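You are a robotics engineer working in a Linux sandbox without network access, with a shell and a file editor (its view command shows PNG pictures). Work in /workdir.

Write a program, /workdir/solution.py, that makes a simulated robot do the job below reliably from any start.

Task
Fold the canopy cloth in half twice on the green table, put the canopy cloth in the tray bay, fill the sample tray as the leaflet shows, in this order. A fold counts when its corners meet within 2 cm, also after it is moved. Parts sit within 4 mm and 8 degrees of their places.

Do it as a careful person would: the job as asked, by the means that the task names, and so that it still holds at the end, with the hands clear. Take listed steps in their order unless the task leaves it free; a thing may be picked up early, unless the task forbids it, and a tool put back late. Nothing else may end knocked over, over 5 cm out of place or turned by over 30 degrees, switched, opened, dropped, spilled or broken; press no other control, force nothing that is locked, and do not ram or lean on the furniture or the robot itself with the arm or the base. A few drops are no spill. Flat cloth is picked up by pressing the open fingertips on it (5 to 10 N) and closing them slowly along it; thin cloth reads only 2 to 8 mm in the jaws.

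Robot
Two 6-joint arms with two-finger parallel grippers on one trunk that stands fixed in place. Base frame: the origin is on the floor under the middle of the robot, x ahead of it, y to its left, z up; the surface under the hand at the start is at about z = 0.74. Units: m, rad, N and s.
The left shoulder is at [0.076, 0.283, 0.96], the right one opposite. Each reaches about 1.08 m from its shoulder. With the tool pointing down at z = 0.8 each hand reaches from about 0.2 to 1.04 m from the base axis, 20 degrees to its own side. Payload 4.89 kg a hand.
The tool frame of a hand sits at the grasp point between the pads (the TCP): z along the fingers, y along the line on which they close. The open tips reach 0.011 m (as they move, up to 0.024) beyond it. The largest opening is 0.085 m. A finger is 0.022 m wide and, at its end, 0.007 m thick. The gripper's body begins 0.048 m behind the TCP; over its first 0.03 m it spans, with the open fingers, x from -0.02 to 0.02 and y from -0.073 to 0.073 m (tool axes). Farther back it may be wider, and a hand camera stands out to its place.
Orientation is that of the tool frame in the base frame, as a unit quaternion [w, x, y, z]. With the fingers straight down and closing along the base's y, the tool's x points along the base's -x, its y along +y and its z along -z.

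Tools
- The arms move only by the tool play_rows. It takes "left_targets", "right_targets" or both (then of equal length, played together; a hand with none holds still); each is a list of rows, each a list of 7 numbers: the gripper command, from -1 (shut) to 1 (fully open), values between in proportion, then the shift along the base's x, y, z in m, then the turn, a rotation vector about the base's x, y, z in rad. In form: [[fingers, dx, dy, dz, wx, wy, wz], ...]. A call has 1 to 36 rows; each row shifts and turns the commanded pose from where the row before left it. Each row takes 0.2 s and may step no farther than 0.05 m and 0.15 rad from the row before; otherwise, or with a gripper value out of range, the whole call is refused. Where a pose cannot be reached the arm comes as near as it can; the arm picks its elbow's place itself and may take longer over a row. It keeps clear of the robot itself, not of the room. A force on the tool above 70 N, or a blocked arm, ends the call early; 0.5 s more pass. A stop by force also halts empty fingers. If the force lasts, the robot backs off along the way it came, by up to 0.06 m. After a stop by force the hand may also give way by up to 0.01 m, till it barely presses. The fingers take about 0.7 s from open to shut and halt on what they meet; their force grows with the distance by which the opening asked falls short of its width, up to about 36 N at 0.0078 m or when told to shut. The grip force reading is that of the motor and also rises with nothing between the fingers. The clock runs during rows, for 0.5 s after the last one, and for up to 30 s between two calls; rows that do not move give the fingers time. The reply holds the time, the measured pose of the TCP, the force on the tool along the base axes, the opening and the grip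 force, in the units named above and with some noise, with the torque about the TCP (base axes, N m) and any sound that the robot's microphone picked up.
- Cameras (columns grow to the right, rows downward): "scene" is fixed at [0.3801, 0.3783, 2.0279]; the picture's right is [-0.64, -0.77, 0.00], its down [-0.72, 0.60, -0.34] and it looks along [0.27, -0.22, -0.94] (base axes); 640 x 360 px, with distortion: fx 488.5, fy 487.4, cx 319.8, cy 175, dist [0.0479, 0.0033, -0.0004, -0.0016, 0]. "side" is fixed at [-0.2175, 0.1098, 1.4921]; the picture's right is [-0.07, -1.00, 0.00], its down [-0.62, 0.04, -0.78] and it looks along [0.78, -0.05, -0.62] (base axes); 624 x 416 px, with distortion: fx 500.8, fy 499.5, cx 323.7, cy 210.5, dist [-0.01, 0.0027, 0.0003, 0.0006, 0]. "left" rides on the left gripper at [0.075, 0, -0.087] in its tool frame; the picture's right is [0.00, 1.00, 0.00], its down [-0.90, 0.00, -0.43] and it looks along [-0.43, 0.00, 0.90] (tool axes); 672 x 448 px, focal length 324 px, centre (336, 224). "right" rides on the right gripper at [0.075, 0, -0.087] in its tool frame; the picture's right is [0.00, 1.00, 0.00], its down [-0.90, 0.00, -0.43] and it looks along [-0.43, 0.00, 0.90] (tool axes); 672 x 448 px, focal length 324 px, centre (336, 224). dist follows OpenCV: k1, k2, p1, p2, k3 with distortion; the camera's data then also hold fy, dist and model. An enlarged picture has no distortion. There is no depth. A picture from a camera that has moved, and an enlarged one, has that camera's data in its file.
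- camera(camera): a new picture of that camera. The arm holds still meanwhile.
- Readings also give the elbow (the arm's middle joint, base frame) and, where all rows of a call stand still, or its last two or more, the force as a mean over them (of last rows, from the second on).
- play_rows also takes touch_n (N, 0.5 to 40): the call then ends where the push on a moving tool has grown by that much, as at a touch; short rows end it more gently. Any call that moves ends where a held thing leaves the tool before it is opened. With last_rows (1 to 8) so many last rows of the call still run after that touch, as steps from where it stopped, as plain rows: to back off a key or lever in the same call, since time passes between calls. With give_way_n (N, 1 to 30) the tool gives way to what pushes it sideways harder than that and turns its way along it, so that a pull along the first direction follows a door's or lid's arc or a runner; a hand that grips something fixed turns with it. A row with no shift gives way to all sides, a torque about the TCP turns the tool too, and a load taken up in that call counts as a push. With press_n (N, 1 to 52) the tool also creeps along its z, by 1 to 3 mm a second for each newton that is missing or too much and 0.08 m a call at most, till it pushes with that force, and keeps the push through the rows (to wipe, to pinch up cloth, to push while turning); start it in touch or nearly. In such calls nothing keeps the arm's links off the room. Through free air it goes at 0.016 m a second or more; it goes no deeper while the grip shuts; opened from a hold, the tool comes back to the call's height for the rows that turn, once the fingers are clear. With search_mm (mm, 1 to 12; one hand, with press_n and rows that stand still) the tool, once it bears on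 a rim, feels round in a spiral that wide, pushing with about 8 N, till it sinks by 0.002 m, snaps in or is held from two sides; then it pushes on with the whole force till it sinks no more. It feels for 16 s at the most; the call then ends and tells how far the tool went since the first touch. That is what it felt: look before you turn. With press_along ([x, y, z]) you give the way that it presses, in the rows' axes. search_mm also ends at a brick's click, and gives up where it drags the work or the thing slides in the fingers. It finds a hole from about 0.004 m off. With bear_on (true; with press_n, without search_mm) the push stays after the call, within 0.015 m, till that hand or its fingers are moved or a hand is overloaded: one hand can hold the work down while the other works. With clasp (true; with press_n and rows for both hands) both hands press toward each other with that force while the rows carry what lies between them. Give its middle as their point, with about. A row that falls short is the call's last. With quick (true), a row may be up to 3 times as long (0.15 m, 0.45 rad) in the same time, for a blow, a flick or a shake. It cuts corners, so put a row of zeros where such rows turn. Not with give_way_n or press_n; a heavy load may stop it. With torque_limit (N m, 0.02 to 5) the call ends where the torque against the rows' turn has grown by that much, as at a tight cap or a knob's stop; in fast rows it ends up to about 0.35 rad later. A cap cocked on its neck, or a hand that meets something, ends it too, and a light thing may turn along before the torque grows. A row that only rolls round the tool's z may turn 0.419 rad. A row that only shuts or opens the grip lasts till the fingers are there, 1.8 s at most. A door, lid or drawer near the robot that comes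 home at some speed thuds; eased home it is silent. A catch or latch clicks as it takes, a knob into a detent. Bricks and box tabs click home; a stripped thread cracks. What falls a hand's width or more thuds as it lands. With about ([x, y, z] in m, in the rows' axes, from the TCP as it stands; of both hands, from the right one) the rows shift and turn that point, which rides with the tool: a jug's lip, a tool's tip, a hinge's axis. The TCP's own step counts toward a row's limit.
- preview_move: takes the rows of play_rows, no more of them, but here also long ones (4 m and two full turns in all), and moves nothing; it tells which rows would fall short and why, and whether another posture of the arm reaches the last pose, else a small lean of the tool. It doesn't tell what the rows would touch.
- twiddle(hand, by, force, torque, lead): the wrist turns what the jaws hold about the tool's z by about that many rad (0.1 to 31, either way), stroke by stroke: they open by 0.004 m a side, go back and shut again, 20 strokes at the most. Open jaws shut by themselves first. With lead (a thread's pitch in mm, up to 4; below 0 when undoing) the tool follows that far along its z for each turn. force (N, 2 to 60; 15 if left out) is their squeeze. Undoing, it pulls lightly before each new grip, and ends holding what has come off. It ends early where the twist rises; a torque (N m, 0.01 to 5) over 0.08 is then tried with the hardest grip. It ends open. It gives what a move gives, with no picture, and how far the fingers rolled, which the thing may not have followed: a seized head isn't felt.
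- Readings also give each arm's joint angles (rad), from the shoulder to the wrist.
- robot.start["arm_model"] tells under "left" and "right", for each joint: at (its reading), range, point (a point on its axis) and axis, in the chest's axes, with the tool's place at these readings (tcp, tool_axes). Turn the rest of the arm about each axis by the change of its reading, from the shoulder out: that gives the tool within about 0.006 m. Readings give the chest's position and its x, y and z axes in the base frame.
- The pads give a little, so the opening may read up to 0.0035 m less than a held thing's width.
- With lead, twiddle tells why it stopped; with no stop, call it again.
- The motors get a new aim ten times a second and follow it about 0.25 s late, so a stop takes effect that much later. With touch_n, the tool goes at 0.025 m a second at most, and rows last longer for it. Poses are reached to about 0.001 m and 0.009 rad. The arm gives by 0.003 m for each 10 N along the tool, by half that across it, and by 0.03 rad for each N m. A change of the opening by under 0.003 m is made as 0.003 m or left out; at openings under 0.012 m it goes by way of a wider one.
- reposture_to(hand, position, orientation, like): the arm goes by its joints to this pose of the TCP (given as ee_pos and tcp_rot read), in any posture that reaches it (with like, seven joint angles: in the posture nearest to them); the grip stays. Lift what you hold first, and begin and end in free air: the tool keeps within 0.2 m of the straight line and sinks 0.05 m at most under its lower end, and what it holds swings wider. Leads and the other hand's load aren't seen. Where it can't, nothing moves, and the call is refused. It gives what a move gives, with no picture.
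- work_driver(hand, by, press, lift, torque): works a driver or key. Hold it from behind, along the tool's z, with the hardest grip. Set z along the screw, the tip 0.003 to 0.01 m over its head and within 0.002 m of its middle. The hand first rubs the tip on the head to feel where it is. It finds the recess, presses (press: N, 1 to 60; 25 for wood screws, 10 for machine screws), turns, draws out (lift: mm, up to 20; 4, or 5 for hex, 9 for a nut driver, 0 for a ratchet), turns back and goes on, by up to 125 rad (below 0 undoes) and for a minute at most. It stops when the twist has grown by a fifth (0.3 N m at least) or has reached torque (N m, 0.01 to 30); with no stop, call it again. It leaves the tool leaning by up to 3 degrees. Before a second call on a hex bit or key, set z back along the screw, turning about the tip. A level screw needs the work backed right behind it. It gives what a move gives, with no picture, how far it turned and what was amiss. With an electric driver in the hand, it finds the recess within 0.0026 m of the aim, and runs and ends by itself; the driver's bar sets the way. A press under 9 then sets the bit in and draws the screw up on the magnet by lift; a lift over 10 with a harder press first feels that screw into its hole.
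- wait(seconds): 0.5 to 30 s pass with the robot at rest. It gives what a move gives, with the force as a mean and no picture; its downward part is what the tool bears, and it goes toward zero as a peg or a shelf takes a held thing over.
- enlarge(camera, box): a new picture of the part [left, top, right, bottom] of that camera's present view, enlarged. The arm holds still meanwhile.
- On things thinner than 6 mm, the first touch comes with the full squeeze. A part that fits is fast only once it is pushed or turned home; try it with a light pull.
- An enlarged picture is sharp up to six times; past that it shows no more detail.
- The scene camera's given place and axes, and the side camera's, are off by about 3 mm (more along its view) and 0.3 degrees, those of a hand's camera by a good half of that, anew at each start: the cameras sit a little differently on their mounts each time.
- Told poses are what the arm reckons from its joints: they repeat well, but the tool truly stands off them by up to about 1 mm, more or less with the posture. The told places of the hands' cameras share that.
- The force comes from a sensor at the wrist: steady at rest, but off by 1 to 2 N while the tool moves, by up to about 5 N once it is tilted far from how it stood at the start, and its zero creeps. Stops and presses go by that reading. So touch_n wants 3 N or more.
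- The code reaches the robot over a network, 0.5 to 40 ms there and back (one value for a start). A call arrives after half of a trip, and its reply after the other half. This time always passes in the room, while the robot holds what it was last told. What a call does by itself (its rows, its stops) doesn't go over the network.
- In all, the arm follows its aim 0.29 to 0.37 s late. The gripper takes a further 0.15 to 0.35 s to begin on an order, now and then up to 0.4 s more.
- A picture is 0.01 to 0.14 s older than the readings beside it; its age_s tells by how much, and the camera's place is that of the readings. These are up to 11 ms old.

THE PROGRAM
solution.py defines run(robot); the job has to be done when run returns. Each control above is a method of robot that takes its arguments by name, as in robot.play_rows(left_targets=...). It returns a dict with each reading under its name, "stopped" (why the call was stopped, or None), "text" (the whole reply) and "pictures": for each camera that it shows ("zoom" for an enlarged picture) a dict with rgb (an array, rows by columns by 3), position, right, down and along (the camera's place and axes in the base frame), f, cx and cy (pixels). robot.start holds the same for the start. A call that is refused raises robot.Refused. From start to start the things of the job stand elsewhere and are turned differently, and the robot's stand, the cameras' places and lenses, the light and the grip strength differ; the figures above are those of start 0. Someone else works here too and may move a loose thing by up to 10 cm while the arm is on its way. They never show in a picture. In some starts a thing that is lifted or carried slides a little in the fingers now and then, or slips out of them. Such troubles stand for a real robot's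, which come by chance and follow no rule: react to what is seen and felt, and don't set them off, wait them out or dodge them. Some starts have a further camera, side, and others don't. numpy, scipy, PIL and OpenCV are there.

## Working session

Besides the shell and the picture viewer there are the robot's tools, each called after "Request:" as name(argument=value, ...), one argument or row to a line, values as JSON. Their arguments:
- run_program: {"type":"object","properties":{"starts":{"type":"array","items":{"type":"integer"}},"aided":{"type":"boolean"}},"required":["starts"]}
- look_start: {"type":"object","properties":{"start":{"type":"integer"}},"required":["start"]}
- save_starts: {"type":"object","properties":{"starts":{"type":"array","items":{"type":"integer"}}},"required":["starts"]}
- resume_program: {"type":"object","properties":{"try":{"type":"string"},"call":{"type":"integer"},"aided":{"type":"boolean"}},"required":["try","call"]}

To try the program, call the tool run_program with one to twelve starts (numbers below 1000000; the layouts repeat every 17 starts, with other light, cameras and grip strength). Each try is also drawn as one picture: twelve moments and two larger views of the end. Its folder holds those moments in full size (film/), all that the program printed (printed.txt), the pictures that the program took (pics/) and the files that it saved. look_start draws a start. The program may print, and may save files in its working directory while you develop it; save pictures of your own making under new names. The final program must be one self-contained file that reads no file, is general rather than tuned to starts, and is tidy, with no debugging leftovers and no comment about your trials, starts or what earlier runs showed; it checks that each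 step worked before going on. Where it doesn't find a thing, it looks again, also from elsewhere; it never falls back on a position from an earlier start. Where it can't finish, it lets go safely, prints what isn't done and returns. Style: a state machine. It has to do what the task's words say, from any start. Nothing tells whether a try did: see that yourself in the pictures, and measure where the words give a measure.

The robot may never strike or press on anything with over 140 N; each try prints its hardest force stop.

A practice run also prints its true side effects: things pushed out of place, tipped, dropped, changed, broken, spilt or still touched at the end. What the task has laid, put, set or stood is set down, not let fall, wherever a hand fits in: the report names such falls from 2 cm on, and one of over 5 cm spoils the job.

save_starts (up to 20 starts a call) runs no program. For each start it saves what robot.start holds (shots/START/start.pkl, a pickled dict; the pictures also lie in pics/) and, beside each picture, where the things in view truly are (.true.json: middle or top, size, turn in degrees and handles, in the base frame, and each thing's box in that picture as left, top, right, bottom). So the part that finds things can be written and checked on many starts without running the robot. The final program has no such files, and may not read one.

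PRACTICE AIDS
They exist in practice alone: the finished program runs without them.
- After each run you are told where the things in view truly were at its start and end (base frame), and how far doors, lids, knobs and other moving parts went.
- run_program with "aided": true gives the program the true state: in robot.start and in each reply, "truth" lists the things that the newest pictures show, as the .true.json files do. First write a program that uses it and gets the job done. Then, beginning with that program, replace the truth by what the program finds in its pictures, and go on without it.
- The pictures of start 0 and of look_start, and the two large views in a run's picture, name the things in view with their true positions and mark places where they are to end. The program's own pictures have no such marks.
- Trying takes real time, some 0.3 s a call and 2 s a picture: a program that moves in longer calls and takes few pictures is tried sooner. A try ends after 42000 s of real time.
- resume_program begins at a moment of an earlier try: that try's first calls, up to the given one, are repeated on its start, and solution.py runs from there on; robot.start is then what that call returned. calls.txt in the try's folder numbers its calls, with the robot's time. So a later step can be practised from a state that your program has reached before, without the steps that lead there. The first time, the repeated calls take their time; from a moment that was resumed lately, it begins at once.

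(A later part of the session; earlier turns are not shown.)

```bash
cd /workdir && cat src/a_base.py
```

```text
import collections
import copy
import functools
import itertools

import cv2
import numpy as np
from scipy import ndimage, optimize
from scipy.spatial.transform import Rotation

HANDS = ("left", "right")
OUTWARD = {"left": -1.0, "right": 1.0}
UP = np.array([0.0, 0.0, 1.0])
FINGERS_DOWN = Rotation.from_quat([0, 1, 0, 0])
JAW_MAX = 0.085
LENS = np.array([0.075, 0.0, -0.087])
SIGHT = np.array([-0.18, 0.0, 0.984])


# ---------------------------------------------------------------- geometry

def norm(v):
    return float(np.linalg.norm(v))


def unit(v):
    v = np.asarray(v, float)
    return v / max(norm(v), 1e-9)


def wrap(angle, period=2 * np.pi):
    return (angle + period / 2) % period - period / 2


def heading(v):
    return float(np.arctan2(v[1], v[0]))


def toward(angle):
    return np.array([np.cos(angle), np.sin(angle)])


def left_of(v):
    return np.array([-v[1], v[0]])


def turned(v, angle):
    return np.asarray(v) @ np.array([toward(angle), left_of(toward(angle))])


def at(xy, z):
    return np.array([xy[0], xy[1], z], float)


def inside(points, size, centre=(0.0, 0.0)):
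    return (np.abs(np.asarray(points)[..., :2] - centre) <= np.asarray(size) / 2).all(-1)


class Frame:
    """A level frame, given by its origin and turn in the frame that it is based on."""

    def __init__(self, origin, yaw):
        self.origin = np.array(origin, float)
        self.yaw = float(yaw)
        self.axes = Rotation.from_euler("z", yaw).as_matrix()

    def to_base(self, p):
        return self.origin + np.asarray(p) @ self.axes.T

    def from_base(self, p):
        return (np.asarray(p) - self.origin) @ self.axes

    def nudged(self, x, y, yaw, z=0.0):
        return Frame(self.origin + [x, y, z], self.yaw + yaw)


class Pose:
    """A tool pose: place, turn about the upright, and the lean of the fingers.

    With no lean the hand's camera sits opposite to toward(yaw) and the jaws
    close across it. The lean is a level vector: where the fingers point, in rad.
    """

    def __init__(self, p, yaw, lean=(0.0, 0.0)):
        self.p = np.array(p, float)
        self.yaw = float(yaw)
        self.lean = np.array(lean, float)
        tilt = Rotation.from_rotvec([self.lean[1], -self.lean[0], 0.0])
        self.rot = tilt * Rotation.from_rotvec(self.yaw * UP) * FINGERS_DOWN
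        self.axes = self.rot.as_matrix()

    @staticmethod
    def of(p, rot):
        z = rot.apply(UP)
        lean = unit(z[:2]) * np.arccos(np.clip(-z[2], -1, 1))
        level = Rotation.from_rotvec([-lean[1], lean[0], 0.0]) * rot
        return Pose(p, heading(level.apply([-1.0, 0, 0])), lean)

    def moved(self, shift):
        return Pose(self.p + shift, self.yaw, self.lean)

    def backed(self, distance):
        return self.moved(-distance * self.axes[:, 2])

    def placed(self, p):
        return Pose(p, self.yaw, self.lean)

    def blend(self, other, s):
        return Pose(self.p + s * (other.p - self.p), self.yaw + s * (other.yaw - self.yaw),
                    self.lean + s * (other.lean - self.lean))


class View:
    """A picture with its camera's data, in a given frame."""

    def __init__(self, picture, frame):
        self.rgb = np.asarray(picture["rgb"])
        self.height, self.width = self.rgb.shape[:2]
        self.eye = frame.from_base(picture["position"])
        axes = np.array([picture[k] for k in ("right", "down", "along")], float) @ frame.axes
        self.axes = Rotation.from_matrix(axes).as_matrix()
        self.focal = np.array([picture["f"], picture.get("fy", picture["f"])], float)
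        self.centre = np.array([picture["cx"], picture["cy"]], float) - 0.5
        self.dist = np.array(picture.get("dist", np.zeros(5)), float)
        self.free = np.pad(np.ones((self.height - 4, self.width - 4), np.uint8), 2)

    def remounted(self, error):
        """The same picture from a camera that is shifted and turned by error, in its own axes."""
        view = copy.copy(self)
        view.eye = self.eye + error[:3] @ self.axes
        view.axes = Rotation.from_rotvec(error[3:]).as_matrix() @ self.axes
        return view

    def _bend(self, n):
        k1, k2, p1, p2, k3 = self.dist[:5]
        x, y = n[..., 0], n[..., 1]
        r2 = np.minimum(x * x + y * y, 3.0)
        k = 1 + r2 * (k1 + r2 * (k2 + r2 * k3))
        return np.stack([x * k + 2 * p1 * x * y + p2 * (r2 + 2 * x * x),
                         y * k + p1 * (r2 + 2 * y * y) + 2 * p2 * x * y], -1)

    def pixel(self, points):
        c = (np.asarray(points, float) - self.eye) @ self.axes.T
        n = c[..., :2] / np.maximum(c[..., 2:], 1e-4)
        return (self._bend(n) if self.dist.any() else n) * self.focal + self.centre

    def ray(self, pixels):
        seen = (np.asarray(pixels, float) - self.centre) / self.focal
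        n = seen
        if self.dist.any():
            for _ in range(6):
                n = n + seen - self._bend(n)
        return np.concatenate([n, np.ones_like(n[..., :1])], -1) @ self.axes

    def ground(self, pixels, z=0.0):
        ray = self.ray(pixels)
        return self.eye + ray * ((z - self.eye[2]) / ray[..., 2:])

    def shows(self, points):
        uv = np.round(np.clip(self.pixel(points), 0, [self.width - 1, self.height - 1])).astype(int)
        return self.free[uv[..., 1], uv[..., 0]] > 0

    def frames(self, points):
        """Whether all the points lie well before the camera, and some of them in its picture."""
        size = np.array([self.width, self.height])
        return ((points - self.eye) @ self.axes[2]).min() > 0.07 and inside(self.pixel(points), size, size / 2).any()

    def without(self, things):
        """The same picture, in which these things count as not seen."""
        view = copy.copy(self)
        view.free = self.free.copy()
        for thing in things:
            view.hide(thing.points())
        return view

    def box(self, points):
        """The part of the picture to enlarge for these points."""
        uv = self.pixel(points)
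        size = np.array([self.width, self.height])
        half = size / 2 * np.clip((np.ptp(uv, axis=0) / size).max(), 1 / 6, 1)
        centre = np.clip((uv.min(0) + uv.max(0)) / 2, half, size - half)
        return [*(centre - half), *(centre + half)]

    def hide(self, points):
        """Marks what lies behind the hull of these points as not seen."""
        points = points[(points - self.eye) @ self.axes[2] > 0.01]
        if len(points) > 2:
            hull = cv2.convexHull(np.clip(self.pixel(points), -9999, 9999).astype(np.int32))
            cv2.fillConvexPoly(self.free, hull, 0)
            cv2.polylines(self.free, [hull], True, 0, int(self.focal[0] / 30))

    def sample(self, points, image=None):
        """The picture's values at a 2-D array of points; 0 outside of it."""
        uv = np.clip(self.pixel(points), -9, 9999).astype(np.float32)
        return cv2.remap(self.rgb if image is None else image, uv[..., 0], uv[..., 1], cv2.INTER_LINEAR)


class Grid:
    """A raster over the table: columns along x, rows along y."""

    def __init__(self, low, high, step):
        self.low, self.step = np.array(low, float), step
        self.size = np.round((np.array(high) - self.low) / step).astype(int) + 1

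    def points(self, z=0.0):
        x, y = np.meshgrid(*(self.low[k] + self.step * np.arange(self.size[k]) for k in (0, 1)))
        return np.stack([x, y, np.full_like(x, z)], -1)

    def cell(self, xy):
        return (np.asarray(xy)[..., :2] - self.low) / self.step

    def place(self, cells):
        return self.low + self.step * np.asarray(cells)

    def read(self, image, xy):
        cells = self.cell(xy)
        return ndimage.map_coordinates(image, [cells[..., 1], cells[..., 0]], order=1, output=float)


class Block:
    """Something in the way: an upright prism over a rectangle with round corners."""

    def __init__(self, centre, size, top, yaw=0.0, radius=0.0):
        self.centre, self.half = np.array(centre[:2], float), np.array(size, float) / 2
        self.top, self.radius = top, radius
        self.axes = np.array([toward(yaw), left_of(toward(yaw))])

    def beside(self, points):
        out = np.abs((points[..., :2] - self.centre) @ self.axes.T) - self.half
        return np.linalg.norm(np.maximum(out, 0), axis=-1) + np.minimum(out.max(-1), 0) - self.radius

    def points(self):
        corners = self.centre + (self.half + self.radius) * [[1, 1], [1, -1], [-1, -1], [-1, 1]] @ self.axes
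        return np.array([at(xy, z) for xy in corners for z in (0.0, self.top)])

    def gap(self, points):
        beside, above = self.beside(points), points[..., 2] - self.top
        return np.hypot(np.maximum(beside, 0), np.maximum(above, 0)) + np.minimum(np.maximum(beside, above), 0)


# ---------------------------------------------------------------- the robot

def finger_length(opening):
    """How far the fingertips reach beyond the TCP."""
    return float(np.interp(opening, [0, 0.045, 0.065, JAW_MAX], [0.0235, 0.0225, 0.019, 0.012]))


@functools.lru_cache(64)
def hand_outline(opening):
    """Points on the outside of the fingers, and of the rest of the hand, in tool axes."""
    def skin(profile):
        rings = np.vstack([np.linspace(a, b, 5) for a, b in zip(profile, profile[1:])])
        return np.vstack([rings * [x, y, 1] for x in (-1, 0, 1) for y in (-1, 1)])

    half, tip = opening / 2, finger_length(opening)
    knuckle = 0.061 + 0.1 * opening, -0.061 - 0.29 * opening
    fingers = skin([(0.011, half, tip - 0.037), (0.011, half, tip), (0.011, half + 0.007, tip),
                    (0.008, half + 0.013, tip - 0.006), (0.008, half + 0.013, tip - 0.036)])
    body = skin([(0.014, half + 0.014, tip - 0.038), (0.014, half + 0.031, tip - 0.045),
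                 (0.014, *knuckle), (0.037, 0.03, -0.1), (0.037, 0.03, -0.15)])
    palm = skin([(0.019, 0.0, -0.047), (0.019, 0.025, -0.047)])
    camera = [(x, y, z) for x, z in ((0.088, -0.082), (0.066, -0.092), (0.097, -0.103), (-0.052, -0.082))
              for y in (-0.013, 0.013)]
    return fingers, np.vstack([body, palm, camera])


Posture = collections.namedtuple("Posture", "stretch pitch roll spine")


class Arm:
    """What one arm can reach, from the robot's own model of it."""

    THICK = np.array([0.07] * 7 + [0.06, 0.06, 0.05])

    def __init__(self, start, hand):
        model = start["arm_model"][hand]
        point = np.array(model["point"]) + start["chest position"]
        tcp = np.array(model["tcp"]) + start["chest position"]
        across = np.array(model["axis"][1])
        self.root = at(point[0], point[1][2])
        self.upper = norm(np.cross(point[3] - point[1], across))
        self.fore = norm(np.cross(point[4] - point[3], across))
        self.offset = float((point[5] - point[0]) @ across)
        self.wrist = float((point[6] - point[5]) @ np.cross(across, UP))
        self.tool = norm(np.cross(tcp - point[5], model["axis"][5]))

    def posture(self, p, axes):
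        """The share of its length that the arm stretches, the wrist's pitch and roll, and points along the arm."""
        x, _, z = axes.T
        head = p - self.tool * z
        bearing = self.bearing(head)
        ahead = at(toward(bearing), 0)
        outward = unit(np.cross(z, np.cross(UP, ahead)))
        wrist = head - self.wrist * outward
        far, high = (wrist - self.root) @ ahead, wrist[2] - self.root[2]
        span = np.hypot(far, high)
        rise = np.arctan2(high, far) + np.arccos(np.clip(
            (self.upper ** 2 + span ** 2 - self.fore ** 2) / (2 * self.upper * span), -1, 1))
        elbow = self.root + self.upper * (np.cos(rise) * ahead + np.sin(rise) * UP)
        end = self.root + far * ahead + high * UP
        spine = np.vstack([np.linspace(elbow, end, 6), (end + wrist) / 2, wrist, wrist - 0.03 * outward, head])
        roll = np.arctan2(np.cross(-x, outward) @ z, -x @ outward)
        pitch = heading([(end - elbow)[2], (end - elbow) @ ahead]) % (2 * np.pi) + heading([outward @ ahead, outward[2]])
        return Posture(float(span / (self.upper + self.fore)), pitch, float(roll), spine)

    def bearing(self, p):
        w = p - self.root
        return heading(w) - float(np.arcsin(np.clip(self.offset / max(norm(w[:2]), 1e-6), -1, 1)))


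class Rig:
    """Moves and pictures, in the frame of the work place."""

    STRETCH = 0.978
    PITCH = 4.68
    ROLL = 2.9
    FLOORS = ("table", "plate")

    def __init__(self, robot):
        self.robot = robot
        self.last = robot.start
        self.arms = {hand: Arm(robot.start, hand) for hand in HANDS}
        self.jaws = {hand: JAW_MAX for hand in HANDS}
        self.frame = Frame([0, 0, 0], 0)
        self.mounts = {hand: np.zeros(6) for hand in HANDS}
        self.blocks = {}

    def call(self, control, **arguments):
        reply = getattr(self.robot, control)(**arguments)
        if "left_ee_pos" in reply:
            self.last = reply
        return reply

    def view(self, camera, box=None):
        """A new picture, or that part of it enlarged."""
        if box is None:
            picture = self.call("camera", camera=camera)["pictures"][camera]
        else:
            picture = self.call("enlarge", camera=camera, box=[int(round(v)) for v in box])["pictures"]["zoom"]
        view = View(picture, self.frame)
        if camera in HANDS:
            pose = self.pose(camera)
            fingers, body = hand_outline(self.width(camera))
            for part in (fingers, body[body[:, 0] < 0.02]):
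                for side in (-1, 1):
                    view.hide(pose.p + part[part[:, 1] * side >= 0] @ pose.axes.T)
            view = view.remounted(self.mounts[camera])
        return view

    def wait(self, seconds):
        self.call("wait", seconds=seconds)

    def width(self, hand):
        return self.last[hand + "_width"]

    def force(self, hand):
        return np.array(self.last[hand + "_contact_force"]) @ self.frame.axes

    def pose(self, hand):
        w, x, y, z = self.last[hand + "_tcp_rot"]
        rot = Rotation.from_euler("z", -self.frame.yaw) * Rotation.from_quat([x, y, z, w])
        return Pose.of(self.frame.from_base(self.last[hand + "_ee_pos"]), rot)

    def tip(self, hand):
        pose = self.pose(hand)
        return pose.p + finger_length(self.width(hand)) * pose.axes[:, 2]

    def posture(self, hand, pose):
        posture = self.arms[hand].posture(self.frame.to_base(pose.p), self.frame.axes @ pose.axes)
        return posture._replace(spine=self.frame.from_base(posture.spine))

    def bearing(self, hand, p):
        """The yaw at which the hand at p has its camera toward the arm."""
        return self.arms[hand].bearing(self.frame.to_base(p)) - self.frame.yaw

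    def reaches(self, hand, pose):
        posture = self.posture(hand, pose)
        return posture.stretch <= self.STRETCH and posture.pitch <= self.PITCH and abs(posture.roll) <= self.ROLL

    def balls(self, hand, pose, opening):
        """Middles and radii of balls that stand for the arm, the hand and, last, the fingers."""
        fingers, body = (pose.p + points @ pose.axes.T for points in hand_outline(opening))
        return np.vstack([self.posture(hand, pose).spine, body, fingers]), np.pad(Arm.THICK, (0, len(body) + len(fingers)))

    def room(self, hand, pose, opening=0.0, without=()):
        """The least gap between the hand or its arm and the known things; fingers may touch what is worked on."""
        (points, thick), fingers = self.balls(hand, pose, opening), len(hand_outline(opening)[0])
        return min((float((block.gap(points) - thick)[:-fingers if name in self.FLOORS else None].min())
                    for name, block in self.blocks.items() if name not in without), default=1.0)

    def room_along(self, hand, path):
        """The least room on the way from where the hand is through these poses."""
        poses = [self.unwound(hand, pose) for pose in [self.pose(hand), *path]]
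        return min(self.room(hand, a.blend(b, s), self.jaws[hand])
                   for a, b in zip(poses, poses[1:]) for s in np.linspace(0.1, 1, 10))

    def apart(self, poses, opening=0.0):
        """The least gap between the two arms at these poses."""
        (left, thick), (right, _) = (self.balls(hand, poses[hand], opening) for hand in HANDS)
        return float((np.linalg.norm(left[:, None] - right, axis=-1) - thick[:, None] - thick).min())

    def tipped(self, hand, tip, yaw, lean=(0.0, 0.0), way=None, opening=0.0, most=1.1):
        """The pose with the fingertips at tip that leans no farther along way than the reach needs, or None."""
        way = toward(self.bearing(hand, tip)) if way is None else way
        for more in np.arange(0.0, most, 0.04):
            pose = Pose(tip, yaw, np.asarray(lean) + more * way)
            pose = pose.moved(-finger_length(opening) * pose.axes[:, 2])
            if self.reaches(hand, pose):
                return pose
        return None

    def facing(self, hand, target, distance, yaw=None, sight=SIGHT, pitch=0.0):
        """The steepest pose from which the hand's camera has the target along sight, in the tool's axes."""
        way = self.bearing(hand, target)
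        yaw = way if yaw is None else yaw
        for lean in np.arange(0.0, 1.1, 0.05):
            pose = Pose(target, yaw, pitch * toward(yaw) + lean * toward(way))
            pose = pose.moved(-pose.axes @ (LENS + distance * sight))
            if self.reaches(hand, pose):
                break
        return pose

    def unwound(self, hand, pose):
        """The pose with its yaw counted the way that the wrist can roll."""
        bearing = self.bearing(hand, pose.p)
        return Pose(pose.p, bearing + wrap(pose.yaw - bearing), pose.lean)

    def move(self, paths, speed=0.22, turn=0.7, jaws=None, **options):
        """Takes each hand through its list of poses, both in step; True unless it was stopped."""
        for hand, opening in (jaws or {}).items():
            self.jaws[hand] = opening
        paths = {hand: [self.unwound(hand, pose) for pose in [self.pose(hand)] + list(path)]
                 for hand, path in paths.items()}
        legs = len(next(iter(paths.values()))) - 1
        spans = [max(max(norm(p[k + 1].p - p[k].p) / speed,
                         (abs(p[k + 1].yaw - p[k].yaw) + norm(p[k + 1].lean - p[k].lean)) / turn, 1e-6)
                     for p in paths.values()) for k in range(legs)]
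        ends = np.concatenate([[0], np.cumsum(spans)])
        count = int(np.ceil(ends[-1] / 0.2))
        pace = np.ones(count) if count < 3 else np.array([0.35, 0.75] + [1.0] * (count - 2) + [0.7, 0.3])
        marks = np.interp(np.cumsum(pace) / pace.sum() * ends[-1], ends, np.arange(legs + 1))
        rows = {}
        for hand, path in paths.items():
            poses = [path[0]]
            for mark in marks:
                k = min(int(mark), legs - 1)
                poses.append(path[k].blend(path[k + 1], mark - k))
            rows[hand] = [self.row(hand, b.p - a.p, (b.rot * a.rot.inv()).as_rotvec())
                          for a, b in zip(poses, poses[1:])]
        return self.play(rows, **options)

    def insist(self, paths, **options):
        """A move that goes on to its last poses if it was stopped only because something left a hand."""
        if not self.move(paths, **options) and "left the tool" in self.last["text"]:
            self.move({hand: path[-1:] for hand, path in paths.items()}, **options)

    def go(self, hand, *poses, jaws=None, **options):
        return self.move({hand: poses}, jaws=None if jaws is None else {hand: jaws}, **options)

    def rest(self, hand):
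        """A pose in which the hand is out of the other's way."""
        root = self.frame.from_base(self.arms[hand].root)[:2]
        p = at(root + 0.48 * unit([0.6 * OUTWARD[hand], -0.15] - root), 0.3)
        return self.tipped(hand, p, self.bearing(hand, p))

    def make_way(self, hand, pose, jaws=None):
        """Takes the hand to a pose in free air, and the other hand to its rest."""
        other = HANDS[hand == "left"]
        paths = {hand: [pose]}
        if norm(self.pose(other).p - self.rest(other).p) > 0.02:
            paths[other] = [self.rest(other)]
            if norm((self.pose(other).p - pose.p)[:2]) < 0.25:
                self.move({other: paths.pop(other)})
        return self.move(paths, jaws=None if jaws is None else {hand: jaws})

    def row(self, hand, shift=(0, 0, 0), spin=(0, 0, 0), jaws=None):
        opening = self.jaws[hand] if jaws is None else jaws
        command = np.clip(2 * opening / JAW_MAX - 1, -1, 1)
        return [float(v) for v in (command, *self.frame.axes @ shift, *self.frame.axes @ spin)]

    def play(self, rows, **options):
        count = len(next(iter(rows.values())))
        for first in range(0, count, 36):
            part = {hand + "_targets": r[first:first + 36] for hand, r in rows.items()}
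            if self.call("play_rows", **part, **options)["stopped"]:
                return False
        return True

    def set_jaws(self, jaws):
        self.jaws.update(jaws)
        self.play({hand: [self.row(hand)] for hand in jaws})
```

```bash
cd /workdir && cat src/c_sheet.py && sed -n 1,330p src/d_cloth.py
```

```text
# ---------------------------------------------------------------- seeing the cloth

SIDE = 0.28
STRIPE_INSETS = (0.022, 0.033)
STRIPE_WIDTH = 0.012
STRIPE_PITCH = 0.056


def strip_end(view, frame):
    """The frame moved onto the far right corner of the cloth, if the picture shows that near it."""
    edges = Edges.joined([Edges.line((0.0, -0.07), (0.0, -0.01), 0.003, 20), Edges.line((-0.01, 0.0), (-0.12, 0.0), 0.003, 30)])
    found, count = align(frame, view, [(edges, 1 - greenness(view.rgb), 0.3)], (0.025, 0.008), 0.003)
    return found if count >= 32 else frame


class Tip:
    """A point of the cloth's outline, its two edges, and how like one of its own corners it looks."""

    def __init__(self, xy, edges, likeness):
        self.xy, self.edges, self.likeness = xy, edges, likeness
        self.inward = unit(edges[0] + edges[1])
        self.angle = float(np.arccos(np.clip(edges[0] @ edges[1], -1, 1)))


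class Sheet:
    """The cloth as one picture shows it, mapped onto the table."""

    def __init__(self, view, centre, reach, tray, height=0.003):
        self.grid = Grid(np.asarray(centre[:2]) - reach, np.asarray(centre[:2]) + reach, 0.001)
        points = self.grid.points(height)
        self.rgb = view.sample(points)
        self.seen = ndimage.binary_erosion(view.shows(points)) & inside(points, TABLE + [0.0, 0.2])
        self.on_green = (points[..., 1] > FRONT + 0.003) & (tray.block().beside(points) > 0.008)
        red, green, blue = log_colours(self.rgb, 1.0).transpose(2, 0, 1)
        self.stripes = green - blue + 1.5 * (green - red)
        self.mask = self._cut_out(blue - green, blue - red)
        self.area = self.mask.sum() * self.grid.step ** 2
        self.found, self.open = self.area > 0.006, self.area > 0.84 * SIDE ** 2
        if self.found:
            rows, columns = np.nonzero(self.mask)
            self.middle = self.grid.place([columns.mean(), rows.mean()])
            self.whole = not (ndimage.binary_dilation(self.mask, iterations=3) & ~self.seen).any()
            self.outline = self._trace()
            self.depth = cv2.distanceTransform(self.mask.astype(np.uint8), cv2.DIST_L2, 5) * self.grid.step

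    def _cut_out(self, blueness, depth):
        if not self.seen.any():
            return self.seen
        table = self.seen & (blueness < np.percentile(blueness[self.seen], 10) + 0.08)
        blueness, depth = blueness - np.median(blueness[table]), depth - np.median(depth[table])
        sure = self.seen & (blueness > 0.55) & (depth > 0.5)
        likely = (sure | self.seen & self.on_green & (blueness > 0.4) & (depth > 0.22)).astype(np.uint8)
        labels, count = ndimage.label(cv2.morphologyEx(likely, cv2.MORPH_OPEN, np.ones((3, 3), np.uint8)))
        votes = np.bincount(labels[sure], minlength=count + 1)
        votes[0] = 0
        if votes.max() < 200:
            return np.zeros_like(sure)
        return ndimage.binary_fill_holes(labels == votes.argmax())

    def _trace(self):
        """The outline, counter-clockwise, a point to each millimetre."""
        contours, _ = cv2.findContours(self.mask.astype(np.uint8), cv2.RETR_EXTERNAL, cv2.CHAIN_APPROX_NONE)
        line = max(contours, key=len)
        line = line[::1 if cv2.contourArea(line, oriented=True) > 0 else -1, 0].astype(float)
        line = ndimage.gaussian_filter1d(line, 1.0, axis=0, mode="wrap")
        along = np.concatenate([[0], np.cumsum(np.linalg.norm(np.diff(line, axis=0), axis=1))])
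        marks = np.arange(0, along[-1], 1.0)
        return self.grid.place(np.stack([np.interp(marks, along, line[:, k]) for k in (0, 1)], -1))

    def covers(self, xy):
        return self.grid.read(self.mask.astype(np.float32), xy)

    def unmoved(self, view, nearest=FRONT):
        """Whether another picture shows hardly any of the table just within the outline, beyond that y."""
        inward = (np.roll(self.outline, -5, 0) - np.roll(self.outline, 5, 0)) @ [[0, 100], [-100, 0]]
        within = np.column_stack([self.outline + 0.01 * inward, np.full(len(inward), 0.004)])[None]
        seen = view.shows(within) & (self.outline[:, 1] > nearest)
        return (seen & (view.sample(within, greenness(view.rgb)) > 0.6)).sum() <= 0.12 * seen.sum()

    def corners(self):
        """Where four straight lines along its sides meet, counter-clockwise from the near left."""
        box = cv2.boxPoints(cv2.minAreaRect(self.outline.astype(np.float32))).astype(float)
        box = np.array(sorted(box, key=lambda corner: heading(corner - box.mean(0))))
        for _ in range(2):
            lines = []
            for a, b in zip(box, np.roll(box, -1, 0)):
                along, off = turned(self.outline - a, -heading(b - a)).T
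                near = (np.abs(along / norm(b - a) - 0.5) < 0.42) & (off < 0.045)
                if near.sum() < 20:
                    return box
                lines.append(cv2.fitLine(self.outline[near].astype(np.float32), cv2.DIST_L1, 0, 1e-4, 1e-3).ravel())
            normals = np.array([left_of(line[:2]) for line in lines])
            offsets = np.array([normal @ line[2:] for normal, line in zip(normals, lines)])
            box = np.array([np.linalg.lstsq(normals[[k - 1, k]], offsets[[k - 1, k]], rcond=None)[0] for k in range(4)])
        return box

    def sides(self):
        """The lengths of its near, right, far and left sides."""
        corners = self.corners()
        return np.linalg.norm(np.roll(corners, -1, 0) - corners, axis=1)

    def slant(self):
        """How far its sides are turned from those of the table."""
        a, b, c, d = self.corners()
        return heading(b + c - a - d + left_of(a + b - c - d))

    def measures(self, width, depth, slack):
        """Whether it is a rectangle of about this size."""
        return np.abs(self.sides() - [width, depth, width, depth]).max() < slack and self.area > 0.85 * width * depth

    def _beyond_stripe(self, a, b):
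        """How far each point of the outline lies beyond the last stripe along the side from a to b."""
        along, steps = unit(b - a), np.arange(-0.02, 0.11, 0.001)
        marks = np.arange(0.0, norm(b - a), 0.002)
        patch = a + marks[:, None, None] * along + steps[:, None] * left_of(along)
        stripes, within = self.grid.read(self.stripes, patch), self.grid.read(self.depth, patch) > 0.002
        ridges = (stripes[:, 11:-11] - np.maximum(stripes[:, 22:], stripes[:, :-22])) * (within[:, 22:] & within[:, :-22])
        waves = np.maximum(ridges, 0) ** 2 * np.interp(steps[11:-11], [0.04, 0.07], [1.0, 0.3])
        waves = ndimage.gaussian_filter1d(waves @ np.exp(2j * np.pi * (steps[11:-11] - 0.014) / STRIPE_PITCH), 4)
        turns = np.unwrap(np.angle(waves)) / (2 * np.pi)
        line = 0.014 + STRIPE_PITCH * (turns - np.round(np.median(turns)))
        return np.interp((self.outline - a) @ along, marks, line) - (self.outline - a) @ left_of(along)

    def _shortfalls(self):
        """The ways from each point of the outline to where the stripes put the near, right, far and left edges."""
        corners = self.corners()
        ends = list(zip(corners, np.roll(corners, -1, 0)))
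        beyond = [self._beyond_stripe(a, b) for a, b in ends]
        margins = [np.percentile(np.sort(out)[-250:], 75) for out in beyond]

        def doubt(k):
            """How unlikely it is that side k has the narrow margin and the opposite side the wide one."""
            missing = np.subtract(STRIPE_INSETS, [margins[k], margins[k - 2]])
            return np.sqrt(np.abs(missing) * np.where(missing < 0, 3, 1)).sum()

        return np.array([np.outer(np.maximum(STRIPE_INSETS[int(doubt(k) > doubt(k - 2))] - beyond[k], 0), left_of(unit(a - b)))
                         for k, (a, b) in enumerate(ends)])

    def lacks(self, k):
        """(point of the outline, way from it to the flat cloth's outline) at corner k, then along its two edges."""
        corners, ways = self.corners(), self._shortfalls()
        j = np.linalg.norm(ways[k] + ways[k - 1], axis=1).argmin()
        found = [(self.outline[j], ways[k, j] + ways[k - 1, j])]
        for share, (side, end) in itertools.product((0.1, 0.21, 0.32, 0.43), ((k, k - 3), (k - 1, k - 1))):
            j = np.linalg.norm(self.outline - corners[k] - share * (corners[end] - corners[k]), axis=1).argmin()
            found.append((self.outline[j], ways[side, j]))
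        return found

    def flaws(self):
        """How far each corner falls short of that of the cloth laid flat."""
        ways = self._shortfalls()
        return np.linalg.norm(ways + np.roll(ways, 1, 0), axis=-1).min(1)

    def skew(self):
        """By how much the diagonal from the near left corner is longer than the other."""
        a, b, c, d = (self.lacks(k)[0][0] for k in range(4))
        return norm(a - c) - norm(b - d)

    def stripe_offset(self, xy, way, band=0.01):
        """How far from xy, along way, the nearest stripe crosses."""
        steps = np.linspace(-STRIPE_PITCH, STRIPE_PITCH, 113)
        patch = xy + steps[:, None, None] * way + np.linspace(-band, band, 21)[None, :, None] * left_of(way)
        profile = self.grid.read(self.stripes, patch).mean(1) * np.hanning(len(steps))
        return float(np.angle(profile @ np.exp(2j * np.pi * steps / STRIPE_PITCH))) * STRIPE_PITCH / (2 * np.pi)

    def carried_to(self, other, turn):
        """The map of places on this sheet to those on the other, which is it after a slide and about this turn."""
        rows, columns = np.nonzero(self.mask[::6, ::6])
        spots = self.grid.place(6 * np.column_stack([columns, rows])) - self.middle
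        turn = max(turn + np.radians(np.arange(-45, 46, 5)),
                   key=lambda t: other.covers(other.middle + turned(spots, t)).mean() - 0.03 * abs(t - turn))
        return lambda xy: other.middle + turned(xy - self.middle, turn)

    def _angles(self, span):
        back, on = (np.roll(self.outline, k, 0) - self.outline for k in (span, -span))
        return np.arctan2(on[:, 0] * back[:, 1] - on[:, 1] * back[:, 0], (on * back).sum(1)) % (2 * np.pi)

    def tips(self):
        line = self.outline
        angle = np.minimum(self._angles(18), self._angles(45) + 0.1)
        sharpest = (angle == ndimage.minimum_filter1d(angle, 31, mode="wrap")) & (angle < 2.35)
        clear = ndimage.binary_erosion(self.seen, iterations=6).astype(np.float32)
        tips = []
        for k in np.nonzero(sharpest & (self.grid.read(clear, line) > 0.5))[0]:
            edges = [unit(line[(k + sense * 30) % len(line)] - line[(k + sense * 4) % len(line)]) for sense in (1, -1)]
            xy = line[k] - 0.001 * unit(edges[0] + edges[1])
            tips.append(Tip(xy, edges, self._corner_likeness(xy, edges)))
        return tips

    def _corner_likeness(self, xy, edges):
        """At its own corners, the cloth's first stripes cross at set distances from both edges."""
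        steps = np.arange(0.004, 0.047, 0.002)
        patch = xy + steps[:, None, None] * edges[0] + steps[None, :, None] * edges[1]
        inside = self.covers(patch) > 0.5
        if inside.mean() < 0.7:
            return 0.0
        seen = self.grid.read(self.stripes, patch)[inside]
        seen = unit(seen - seen.mean())
        insets = np.arange(0.014, 0.04, 0.0015)
        trust = np.exp(-0.5 * (np.abs(insets[:, None] + 0.001 - STRIPE_INSETS).min(1) / 0.007) ** 2)
        bands = np.clip((STRIPE_WIDTH / 2 - np.abs(steps - insets[:, None])) / 0.005 + 0.5, 0, 1)
        drawn = np.maximum(bands[:, None, :, None], bands[None, :, None, :])[:, :, inside]
        drawn = drawn - drawn.mean(-1, keepdims=True)
        match = drawn @ seen / (np.linalg.norm(drawn, axis=-1) + 1e-9)
        square = np.exp(-0.5 * (np.arcsin(np.clip(edges[0] @ edges[1], -1, 1)) / 0.45) ** 2)
        return float(max((match * trust * trust[:, None]).max(), 0) * square)


# ---------------------------------------------------------------- handling the cloth

PINCH = 0.036
DOWN = [0.0, 0.0, -1.0]


class Pinch:
    """A hand's pose on the cloth, which finger stays still (+1, -1 or 0 for neither) and its yaw for laying."""

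    def __init__(self, pose, steady=0.0, lay_yaw=None):
        self.pose, self.steady, self.lay_yaw = pose, steady, lay_yaw

    def shut(self):
        return self.pose.moved(at(self.steady * PINCH / 2 * left_of(toward(self.pose.yaw)), 0))


class ClothHands:
    """The ways in which the hands take, move and lay the cloth."""

    def __init__(self, rig, tray):
        self.rig, self.tray = rig, tray

    def right_edge(self):
        """How far toward the tray the cloth is laid."""
        return min(self.tray.place([-TRAY[0] / 2, y])[0] for y in (-TRAY[1] / 2, TRAY[1] / 2)) - 0.03

    def level(self, hand, xy, yaw, opening=PINCH, shift=0.0):
        """The pose with both fingertips down at xy, from which the hand can shift along its jaws, or None."""
        rig = self.rig
        way = toward(yaw) * np.sign(np.cos(yaw - rig.bearing(hand, at(xy, 0))))
        lean = np.zeros(2)
        for spot in (xy + shift * left_of(toward(yaw)), xy):
            pose = rig.tipped(hand, at(spot, 0.004), yaw, lean, way, opening, most=0.85 - norm(lean))
            if pose is None:
                return None
            lean = pose.lean
        pose = pose.moved(at(unit(lean) * min(norm(lean), 0.3) * 0.012, 0.009 * np.sin(norm(lean)) - 0.004))
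        return pose if rig.room(hand, pose, opening) > 0.002 else None

    def hover(self, hand, pose, height):
        """The pose over the given one, leaning more if the reach asks for it."""
        tip = pose.p + finger_length(0.0) * pose.axes[:, 2] + height * UP
        return self.rig.tipped(hand, tip, pose.yaw, pose.lean) or pose.backed(height)

    def touch_down(self, poses):
        """Lowers each hand from just over its pose till it touches."""
        for hand, pose in poses.items():
            self.rig.go(hand, pose.moved(-0.008 * UP), touch_n=4)

    def work_jaws(self, grips, start, end, force):
        """Shuts or opens the fingers slowly while they press on the cloth."""
        rig = self.rig
        openings = [start, *np.linspace(start, end, 1 + round(abs(end - start) / 0.0065)), end, end]
        rows = {}
        for hand, grip in grips.items():
            steady = grip.steady * left_of(toward(rig.pose(hand).yaw))
            rows[hand] = [rig.row(hand, at(steady * (before - after) / 2, 0), jaws=after)
                          for before, after in zip(openings, openings[1:])]
            rig.jaws[hand] = end
        if not rig.play(rows, press_n=force, press_along=DOWN):
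            rig.set_jaws({hand: end for hand in grips})

    def approach(self, grips):
        self.rig.move({hand: [self.hover(hand, grip.pose, 0.14)] for hand, grip in grips.items()},
                      jaws={hand: PINCH for hand in grips})

    def come_down(self, poses):
        self.rig.move({hand: [pose.moved(0.04 * UP), pose.moved(0.014 * UP)] for hand, pose in poses.items()})
        self.touch_down(poses)

    def hold_down(self, hand):
        self.rig.play({hand: [self.rig.row(hand)] * 3}, press_n=8, press_along=DOWN, bear_on=True)

    def pinch(self, grips, together=False):
        """Pinches the cloth up from over it and lifts it a little; unless all hands hold it, they let go again."""
        rig = self.rig
        self.come_down({hand: grip.pose for hand, grip in grips.items()})
        for some in [grips] if together else [{hand: grip} for hand, grip in grips.items()]:
            self.work_jaws(some, PINCH, 0.0, 7.5)
        rig.move({hand: [rig.pose(hand).moved(0.02 * UP)] for hand in grips}, speed=0.1)
        held = self.holding(grips)
        if len(held) < len(grips):
            self.unpinch(held)
            self.leave(grips)
        return len(held) == len(grips)

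    def holds(self, hand):
        return self.rig.width(hand) > 0.0006

    def holding(self, grips):
        return {hand: grip for hand, grip in grips.items() if self.holds(hand)}

    def unpinch(self, grips, stroke=False):
        """Sets the pinched cloth down and opens each pinch out again; with stroke, on to the cloth's edge."""
        rig = self.rig
        for hand in grips:
            self.touch_down({hand: rig.pose(hand).moved(-rig.tip(hand)[2] * UP)})
        for hand, grip in grips.items():
            self.work_jaws({hand: grip}, 0.0, PINCH + 0.01, 4)
            outward = -grip.steady * left_of(toward(rig.pose(hand).yaw))
            if stroke and len(grips) > 1 and outward[0] * OUTWARD[hand] > 0.9:
                rig.go(hand, rig.pose(hand).moved(at(0.032 * outward, 0)), speed=0.04, press_n=3, press_along=DOWN)
                if hand == "left":
                    self.hold_down(hand)

    def rise(self, hands, height):
        self.rig.insist({hand: [self.hover(hand, self.rig.pose(hand), z) for z in (0.03, height)] for hand in hands})

    def leave(self, hands):
        rig = self.rig
        if any(rig.jaws[hand] < 0.018 for hand in hands):
            rig.set_jaws({hand: max(rig.jaws[hand], PINCH) for hand in hands})
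        self.rise(hands, 0.12)

    def slide(self, hand, sheet, opening, track):
        """Presses the open fingertips on the cloth's middle and takes it along a track of (xy, turn), if it can."""
        rig = self.rig
        track = [(sheet.middle, 0.0)] + track
        yaws = rig.bearing(hand, at(track[-1][0], 0)) - track[-1][1] / 2 + np.radians(np.arange(-75, 76, 15))

        def footing(k):
            soles = sheet.middle + np.outer([-1, 1], left_of(toward(yaws[k]))) * (opening / 2 + 0.003)
            return min(sheet.grid.read(sheet.depth, soles).min(), 0.025) - 0.001 * abs(k - 5)

        for k in sorted(range(len(yaws)), key=footing, reverse=True):
            poses = [self.level(hand, xy, yaws[k] + turn, opening) for xy, turn in track]
            if all(poses):
                break
        else:
            return False
        rig.go(hand, self.hover(hand, poses[0], 0.1), poses[0].moved(0.03 * UP), jaws=opening)
        rig.go(hand, poses[0].moved(-0.008 * UP), touch_n=3)
        lift = (rig.pose(hand).p - poses[0].p)[2]
        rig.go(hand, *[pose.moved(lift * UP) for pose in poses[1:]], speed=0.07, turn=0.6, press_n=3, press_along=DOWN)
        self.rise([hand], 0.1)
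        return True


class Smoother(ClothHands):
    """Opens and flattens edges and corners that are curled or turned over."""

    def _across(self, hand, xy, way):
        """The handiest yaw at which the jaws close along way."""
        bearing = self.rig.bearing(hand, at(xy, 0))
        return bearing + wrap(heading(way) + np.pi / 2 - bearing, np.pi)

    def _pat(self, hand, spots, way, travel, floor=0.0):
        """Presses the shut fingertips on these spots, going that far along way as they come down."""
        rig, yaw, poses = self.rig, self._across(hand, spots[0], way), []
        for xy in spots:
            over = rig.tipped(hand, at(xy - travel * way, floor + 0.022), yaw, most=0.8)
            pose = over and rig.tipped(hand, at(xy, floor), yaw, over.lean, most=0.2)
            if pose and min(rig.room(hand, p, without=["tray"] * (floor > 0)) for p in (over, pose)) > 0.002:
                poses.append((over, pose))
        for k, (over, pose) in enumerate(poses):
            rig.go(hand, self.hover(hand, rig.pose(hand), 0.022) if k else self.hover(hand, over, 0.05), over, jaws=0.0)
            rig.go(hand, pose.moved(0.002 * UP), pose.moved(-0.004 * UP), touch_n=4)
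        if poses:
            self.rise([hand], 0.07)

    def _sweep(self, xy, way, first, last, lean, force):
        """One fingertip holds the cloth down at xy while the jaws open along way; a lean lifts the other off it."""
        rig, hand = self.rig, "left"
        yaw = self._across(hand, xy, way)
        steady = -np.sign(way @ left_of(toward(yaw)))
        pose = self.level(hand, xy + first / 2 * way, yaw, first, steady * (first - last) / 2)
        openings = [opening for opening in np.arange(last, first + 0.009, -0.005).round(3)
                    if pose and rig.room(hand, pose.moved(at((opening - first) / 2 * way, 0)), opening) > 0.003]
        if openings:
            pose = Pose(pose.p, yaw, pose.lean + lean * way)
            rig.go(hand, self.hover(hand, pose, 0.05), pose.moved(0.018 * UP), jaws=first)
            self.touch_down({hand: pose})
            self.work_jaws({hand: Pinch(pose, steady)}, first, openings[0], force)
            self.rise([hand], 0.05)

    @staticmethod
    def _corner(sheet, k):
        """A place on the outline at the corner that a fingertip covers, the way outward and what is lacking."""
        xy, lack = sheet.lacks(k)[0]
        aside = left_of(unit(lack))
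        return xy + 0.014 * (unit(sheet.middle - xy) @ aside) * aside, unit(lack), norm(lack)

    def ease_out(self, sheet, k):
        """Stretches a corner that has a notch beside it, which is a pleat, and brushes any other."""
        (_, lack), *edges = sheet.lacks(k)[:3]
        if any(norm(notch) - lack @ unit(notch) > 0.003 for _, notch in edges):
            self.stretch_out(sheet, k, PINCH)
        else:
            self.brush_out(sheet, k)

    def stretch_out(self, sheet, k, span=0.05):
        """Draws a pleat at the corner out."""
        xy, way, _ = self._corner(sheet, k)
        self._sweep(xy - (0.011 + span) * way, way, span, span + 0.02, 0.0, 10)

    def pat_out(self, sheet, k):
        """Flattens a corner that is curled up."""
        xy, way, lack = self._corner(sheet, k)
        self._pat("left", [xy - 0.015 * way, xy + (lack - 0.006) * way], way, 0.012)

    def brush_out(self, sheet, k):
        """Opens a corner that is turned over on top, and its edges."""
        hems = [(xy, unit(lack), norm(lack)) for xy, lack in sheet.lacks(k)[1:] if norm(lack) > 0.009]
        for xy, way, lack in [self._corner(sheet, k)] + hems:
            length = max(2 * lack + 0.036, 0.068)
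            self._sweep(xy + (lack - length) * way, way, 0.013, min(length, 0.08), 0.04, 7)

    def square_up(self, sheet):
        """Draws the cloth out along its shorter diagonal."""
        rig, skew = self.rig, sheet.skew()
        ends = sheet.corners()[[3, 1] if skew > 0 else [0, 2]]
        way = unit(ends[0] - ends[1])
        spots = {hand: xy + 0.06 * OUTWARD[hand] * way for hand, xy in zip(HANDS, ends)}
        poses = {hand: self.level(hand, xy, rig.bearing(hand, at(xy, 0))) for hand, xy in spots.items()}
        if all(poses.values()) and rig.apart(poses, PINCH) > 0.015:
            self.approach({hand: Pinch(pose) for hand, pose in poses.items()})
            self.come_down(poses)
            self.hold_down("right")
            pull = min(abs(skew), 0.02) * way
            rig.go("left", rig.pose("left").moved(at(pull, 0)), speed=0.012, press_n=5, press_along=DOWN)
            self.leave(HANDS)

    def pat_packet(self, hand, sheet):
        """Flattens the open end of the packet in the bay, toward its corners at the near left."""
        corners, room = sheet.corners(), BAY_SIZE / 2 - 0.018
        along = unit(corners[1] - corners[0])
        spots = corners[0] + turned([(0.065, 0.012), (0.038, 0.012), (0.02, 0.028), (0.008, 0.008)], heading(along))
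        spots = [np.clip(self.tray.frame.from_base(at(xy, 0))[:2], BAY - room, BAY + room) for xy in spots]
        self._pat(hand, [self.tray.place(xy)[:2] for xy in spots], -left_of(along), 0.008, FLOOR)


class Spreader(ClothHands):
    """Opens the cloth out: both hands take the two likeliest corners, draw it taut and lay it."""

    FAR_EDGE = -0.03
    YAWS = ((90, 270), (180,))
    LIFT = [(-0.12, 0.32), (-0.22, 0.32)]

    def __init__(self, rig, tray):
        super().__init__(rig, tray)
        self.forget()

    def forget(self):
        self.known, self.taken = [], []
        self.laid, self.slid, self.stalled = False, None, False
        self.slides = self.misses = 0

    def unfold(self, sheet):
        """Starts anew on a cloth that lies folded along its near side."""
        self.forget()
        corners = sheet.corners()
        self.taken, self.known = list(corners[:2]), [(xy, 1.0) for xy in corners[2:]]

    def advance(self, sheet):
        """One step toward a flat cloth; gives the place where the cloth then lies."""
        if self.tray.block().beside(sheet.middle) < 0.03:
            return self.fetch(sheet)
        self._recall(sheet)
        pairs = self._pairs(sheet)
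        for merit, a, b in pairs:
            if merit < pairs[0][0] - (0.15, 0.5, 9.0)[min(self.slides, 2)]:
                break
            grips = self._grips(sheet, a, b)
            if grips:
                self.stalled = sheet.open
                return self._take(grips, dict(zip(HANDS, (a, b))))
        if pairs and self.slides < 2 and self._arrange(sheet, *pairs[0][1:]):
            return self.rig.tip("left")[:2]
        for tip in sorted(sheet.tips(), key=lambda t: -self._worth(t) - 3 * norm(t.xy - sheet.middle)):
            grip = self._grip("left", sheet, tip, 0.0)
            if grip:
                return self._take({"left": grip}, {"left": tip})
        return self.fetch(sheet)

    def _recall(self, sheet):
        """Brings what is known of the corners up to date: what trails behind a lay is nearly always one."""
        if self.slid:
            follow = self.slid[0].carried_to(sheet, self.slid[1])
            self.known = [(follow(xy), value) for xy, value in self.known]
            self.taken = [follow(xy) for xy in self.taken]
        if self.laid:
            free = [tip.xy for tip in sheet.tips() if all(norm(tip.xy - xy) > 0.09 for xy in self.taken)]
            if free:
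                tail = max(free, key=lambda xy: min(norm(xy - held) for held in self.taken))
                depth = self.FAR_EDGE - tail[1]
                self.known += [(xy, 0.85 if xy is tail else 0.3 + 0.45 * ((self.FAR_EDGE - xy[1]) / depth) ** 4)
                               for xy in free if xy is tail or xy[1] < self.FAR_EDGE - 0.6 * depth]
        self.slid, self.laid = None, False

    def _worth(self, tip):
        """How likely the tip is one of the cloth's own corners."""
        near = [(norm(xy - tip.xy), value) for xy, value in self.known if norm(xy - tip.xy) < 0.045]
        prior = min(near)[1] if near else np.interp(tip.angle, [0.9, 1.7, 2.3], [0.4, 0.15, 0.0])
        return float(max(prior, np.interp(tip.likeness, [0.4, 0.8], [0, 1]))) + 0.15 * tip.likeness

    def _pairs(self, sheet):
        """(merit, left tip, right tip), the best first."""
        found = []
        tips = sheet.tips()
        for a in tips:
            for b in tips:
                line = b.xy - a.xy
                if norm(line) < 0.15 or unit(left_of(line)) @ (sheet.middle - a.xy) > 0.015:
                    continue
                merit = self._worth(a) + self._worth(b) + 3 * min(norm(line), 0.26) - 0.06 * abs(heading(line))
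                merit -= 0.7 * (norm(line) > 0.305)
                if self.taken and all(min(norm(tip.xy - xy) for xy in self.taken) < 0.05 for tip in (a, b)):
                    merit -= 0.1 if sheet.open and not self.stalled else 0.9
                found.append((merit, a, b))
        return sorted(found, key=lambda pair: -pair[0])

    def _lay_spot(self, hand, yaw):
        """Where the hand lays its corner down when it stands at this yaw."""
        slant = abs(np.sin(yaw))
        x = self.right_edge() - np.interp(slant, [0.0, 0.7, 1.0], [0.025, 0.04, 0.07])
        y = self.FAR_EDGE - np.interp(slant, [0.0, 0.7, 1.0], [0.032, 0.028, 0.012])
        return np.array([x - 0.19 * (hand == "left"), y])

    def _lay_yaws(self, hand):
        """Jaws along the held edge leave it smoothest; they turn from there only as the reach asks for it."""
        for yaws in self.YAWS:
            good = [yaw for yaw in np.radians(yaws) if self.level(hand, self._lay_spot(hand, yaw), yaw)]
            if good:
                return good
        return []

    def _grip(self, hand, sheet, tip, slant):
        """The pinch nearest to the tip that has both fingertips on the cloth, or None."""
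```

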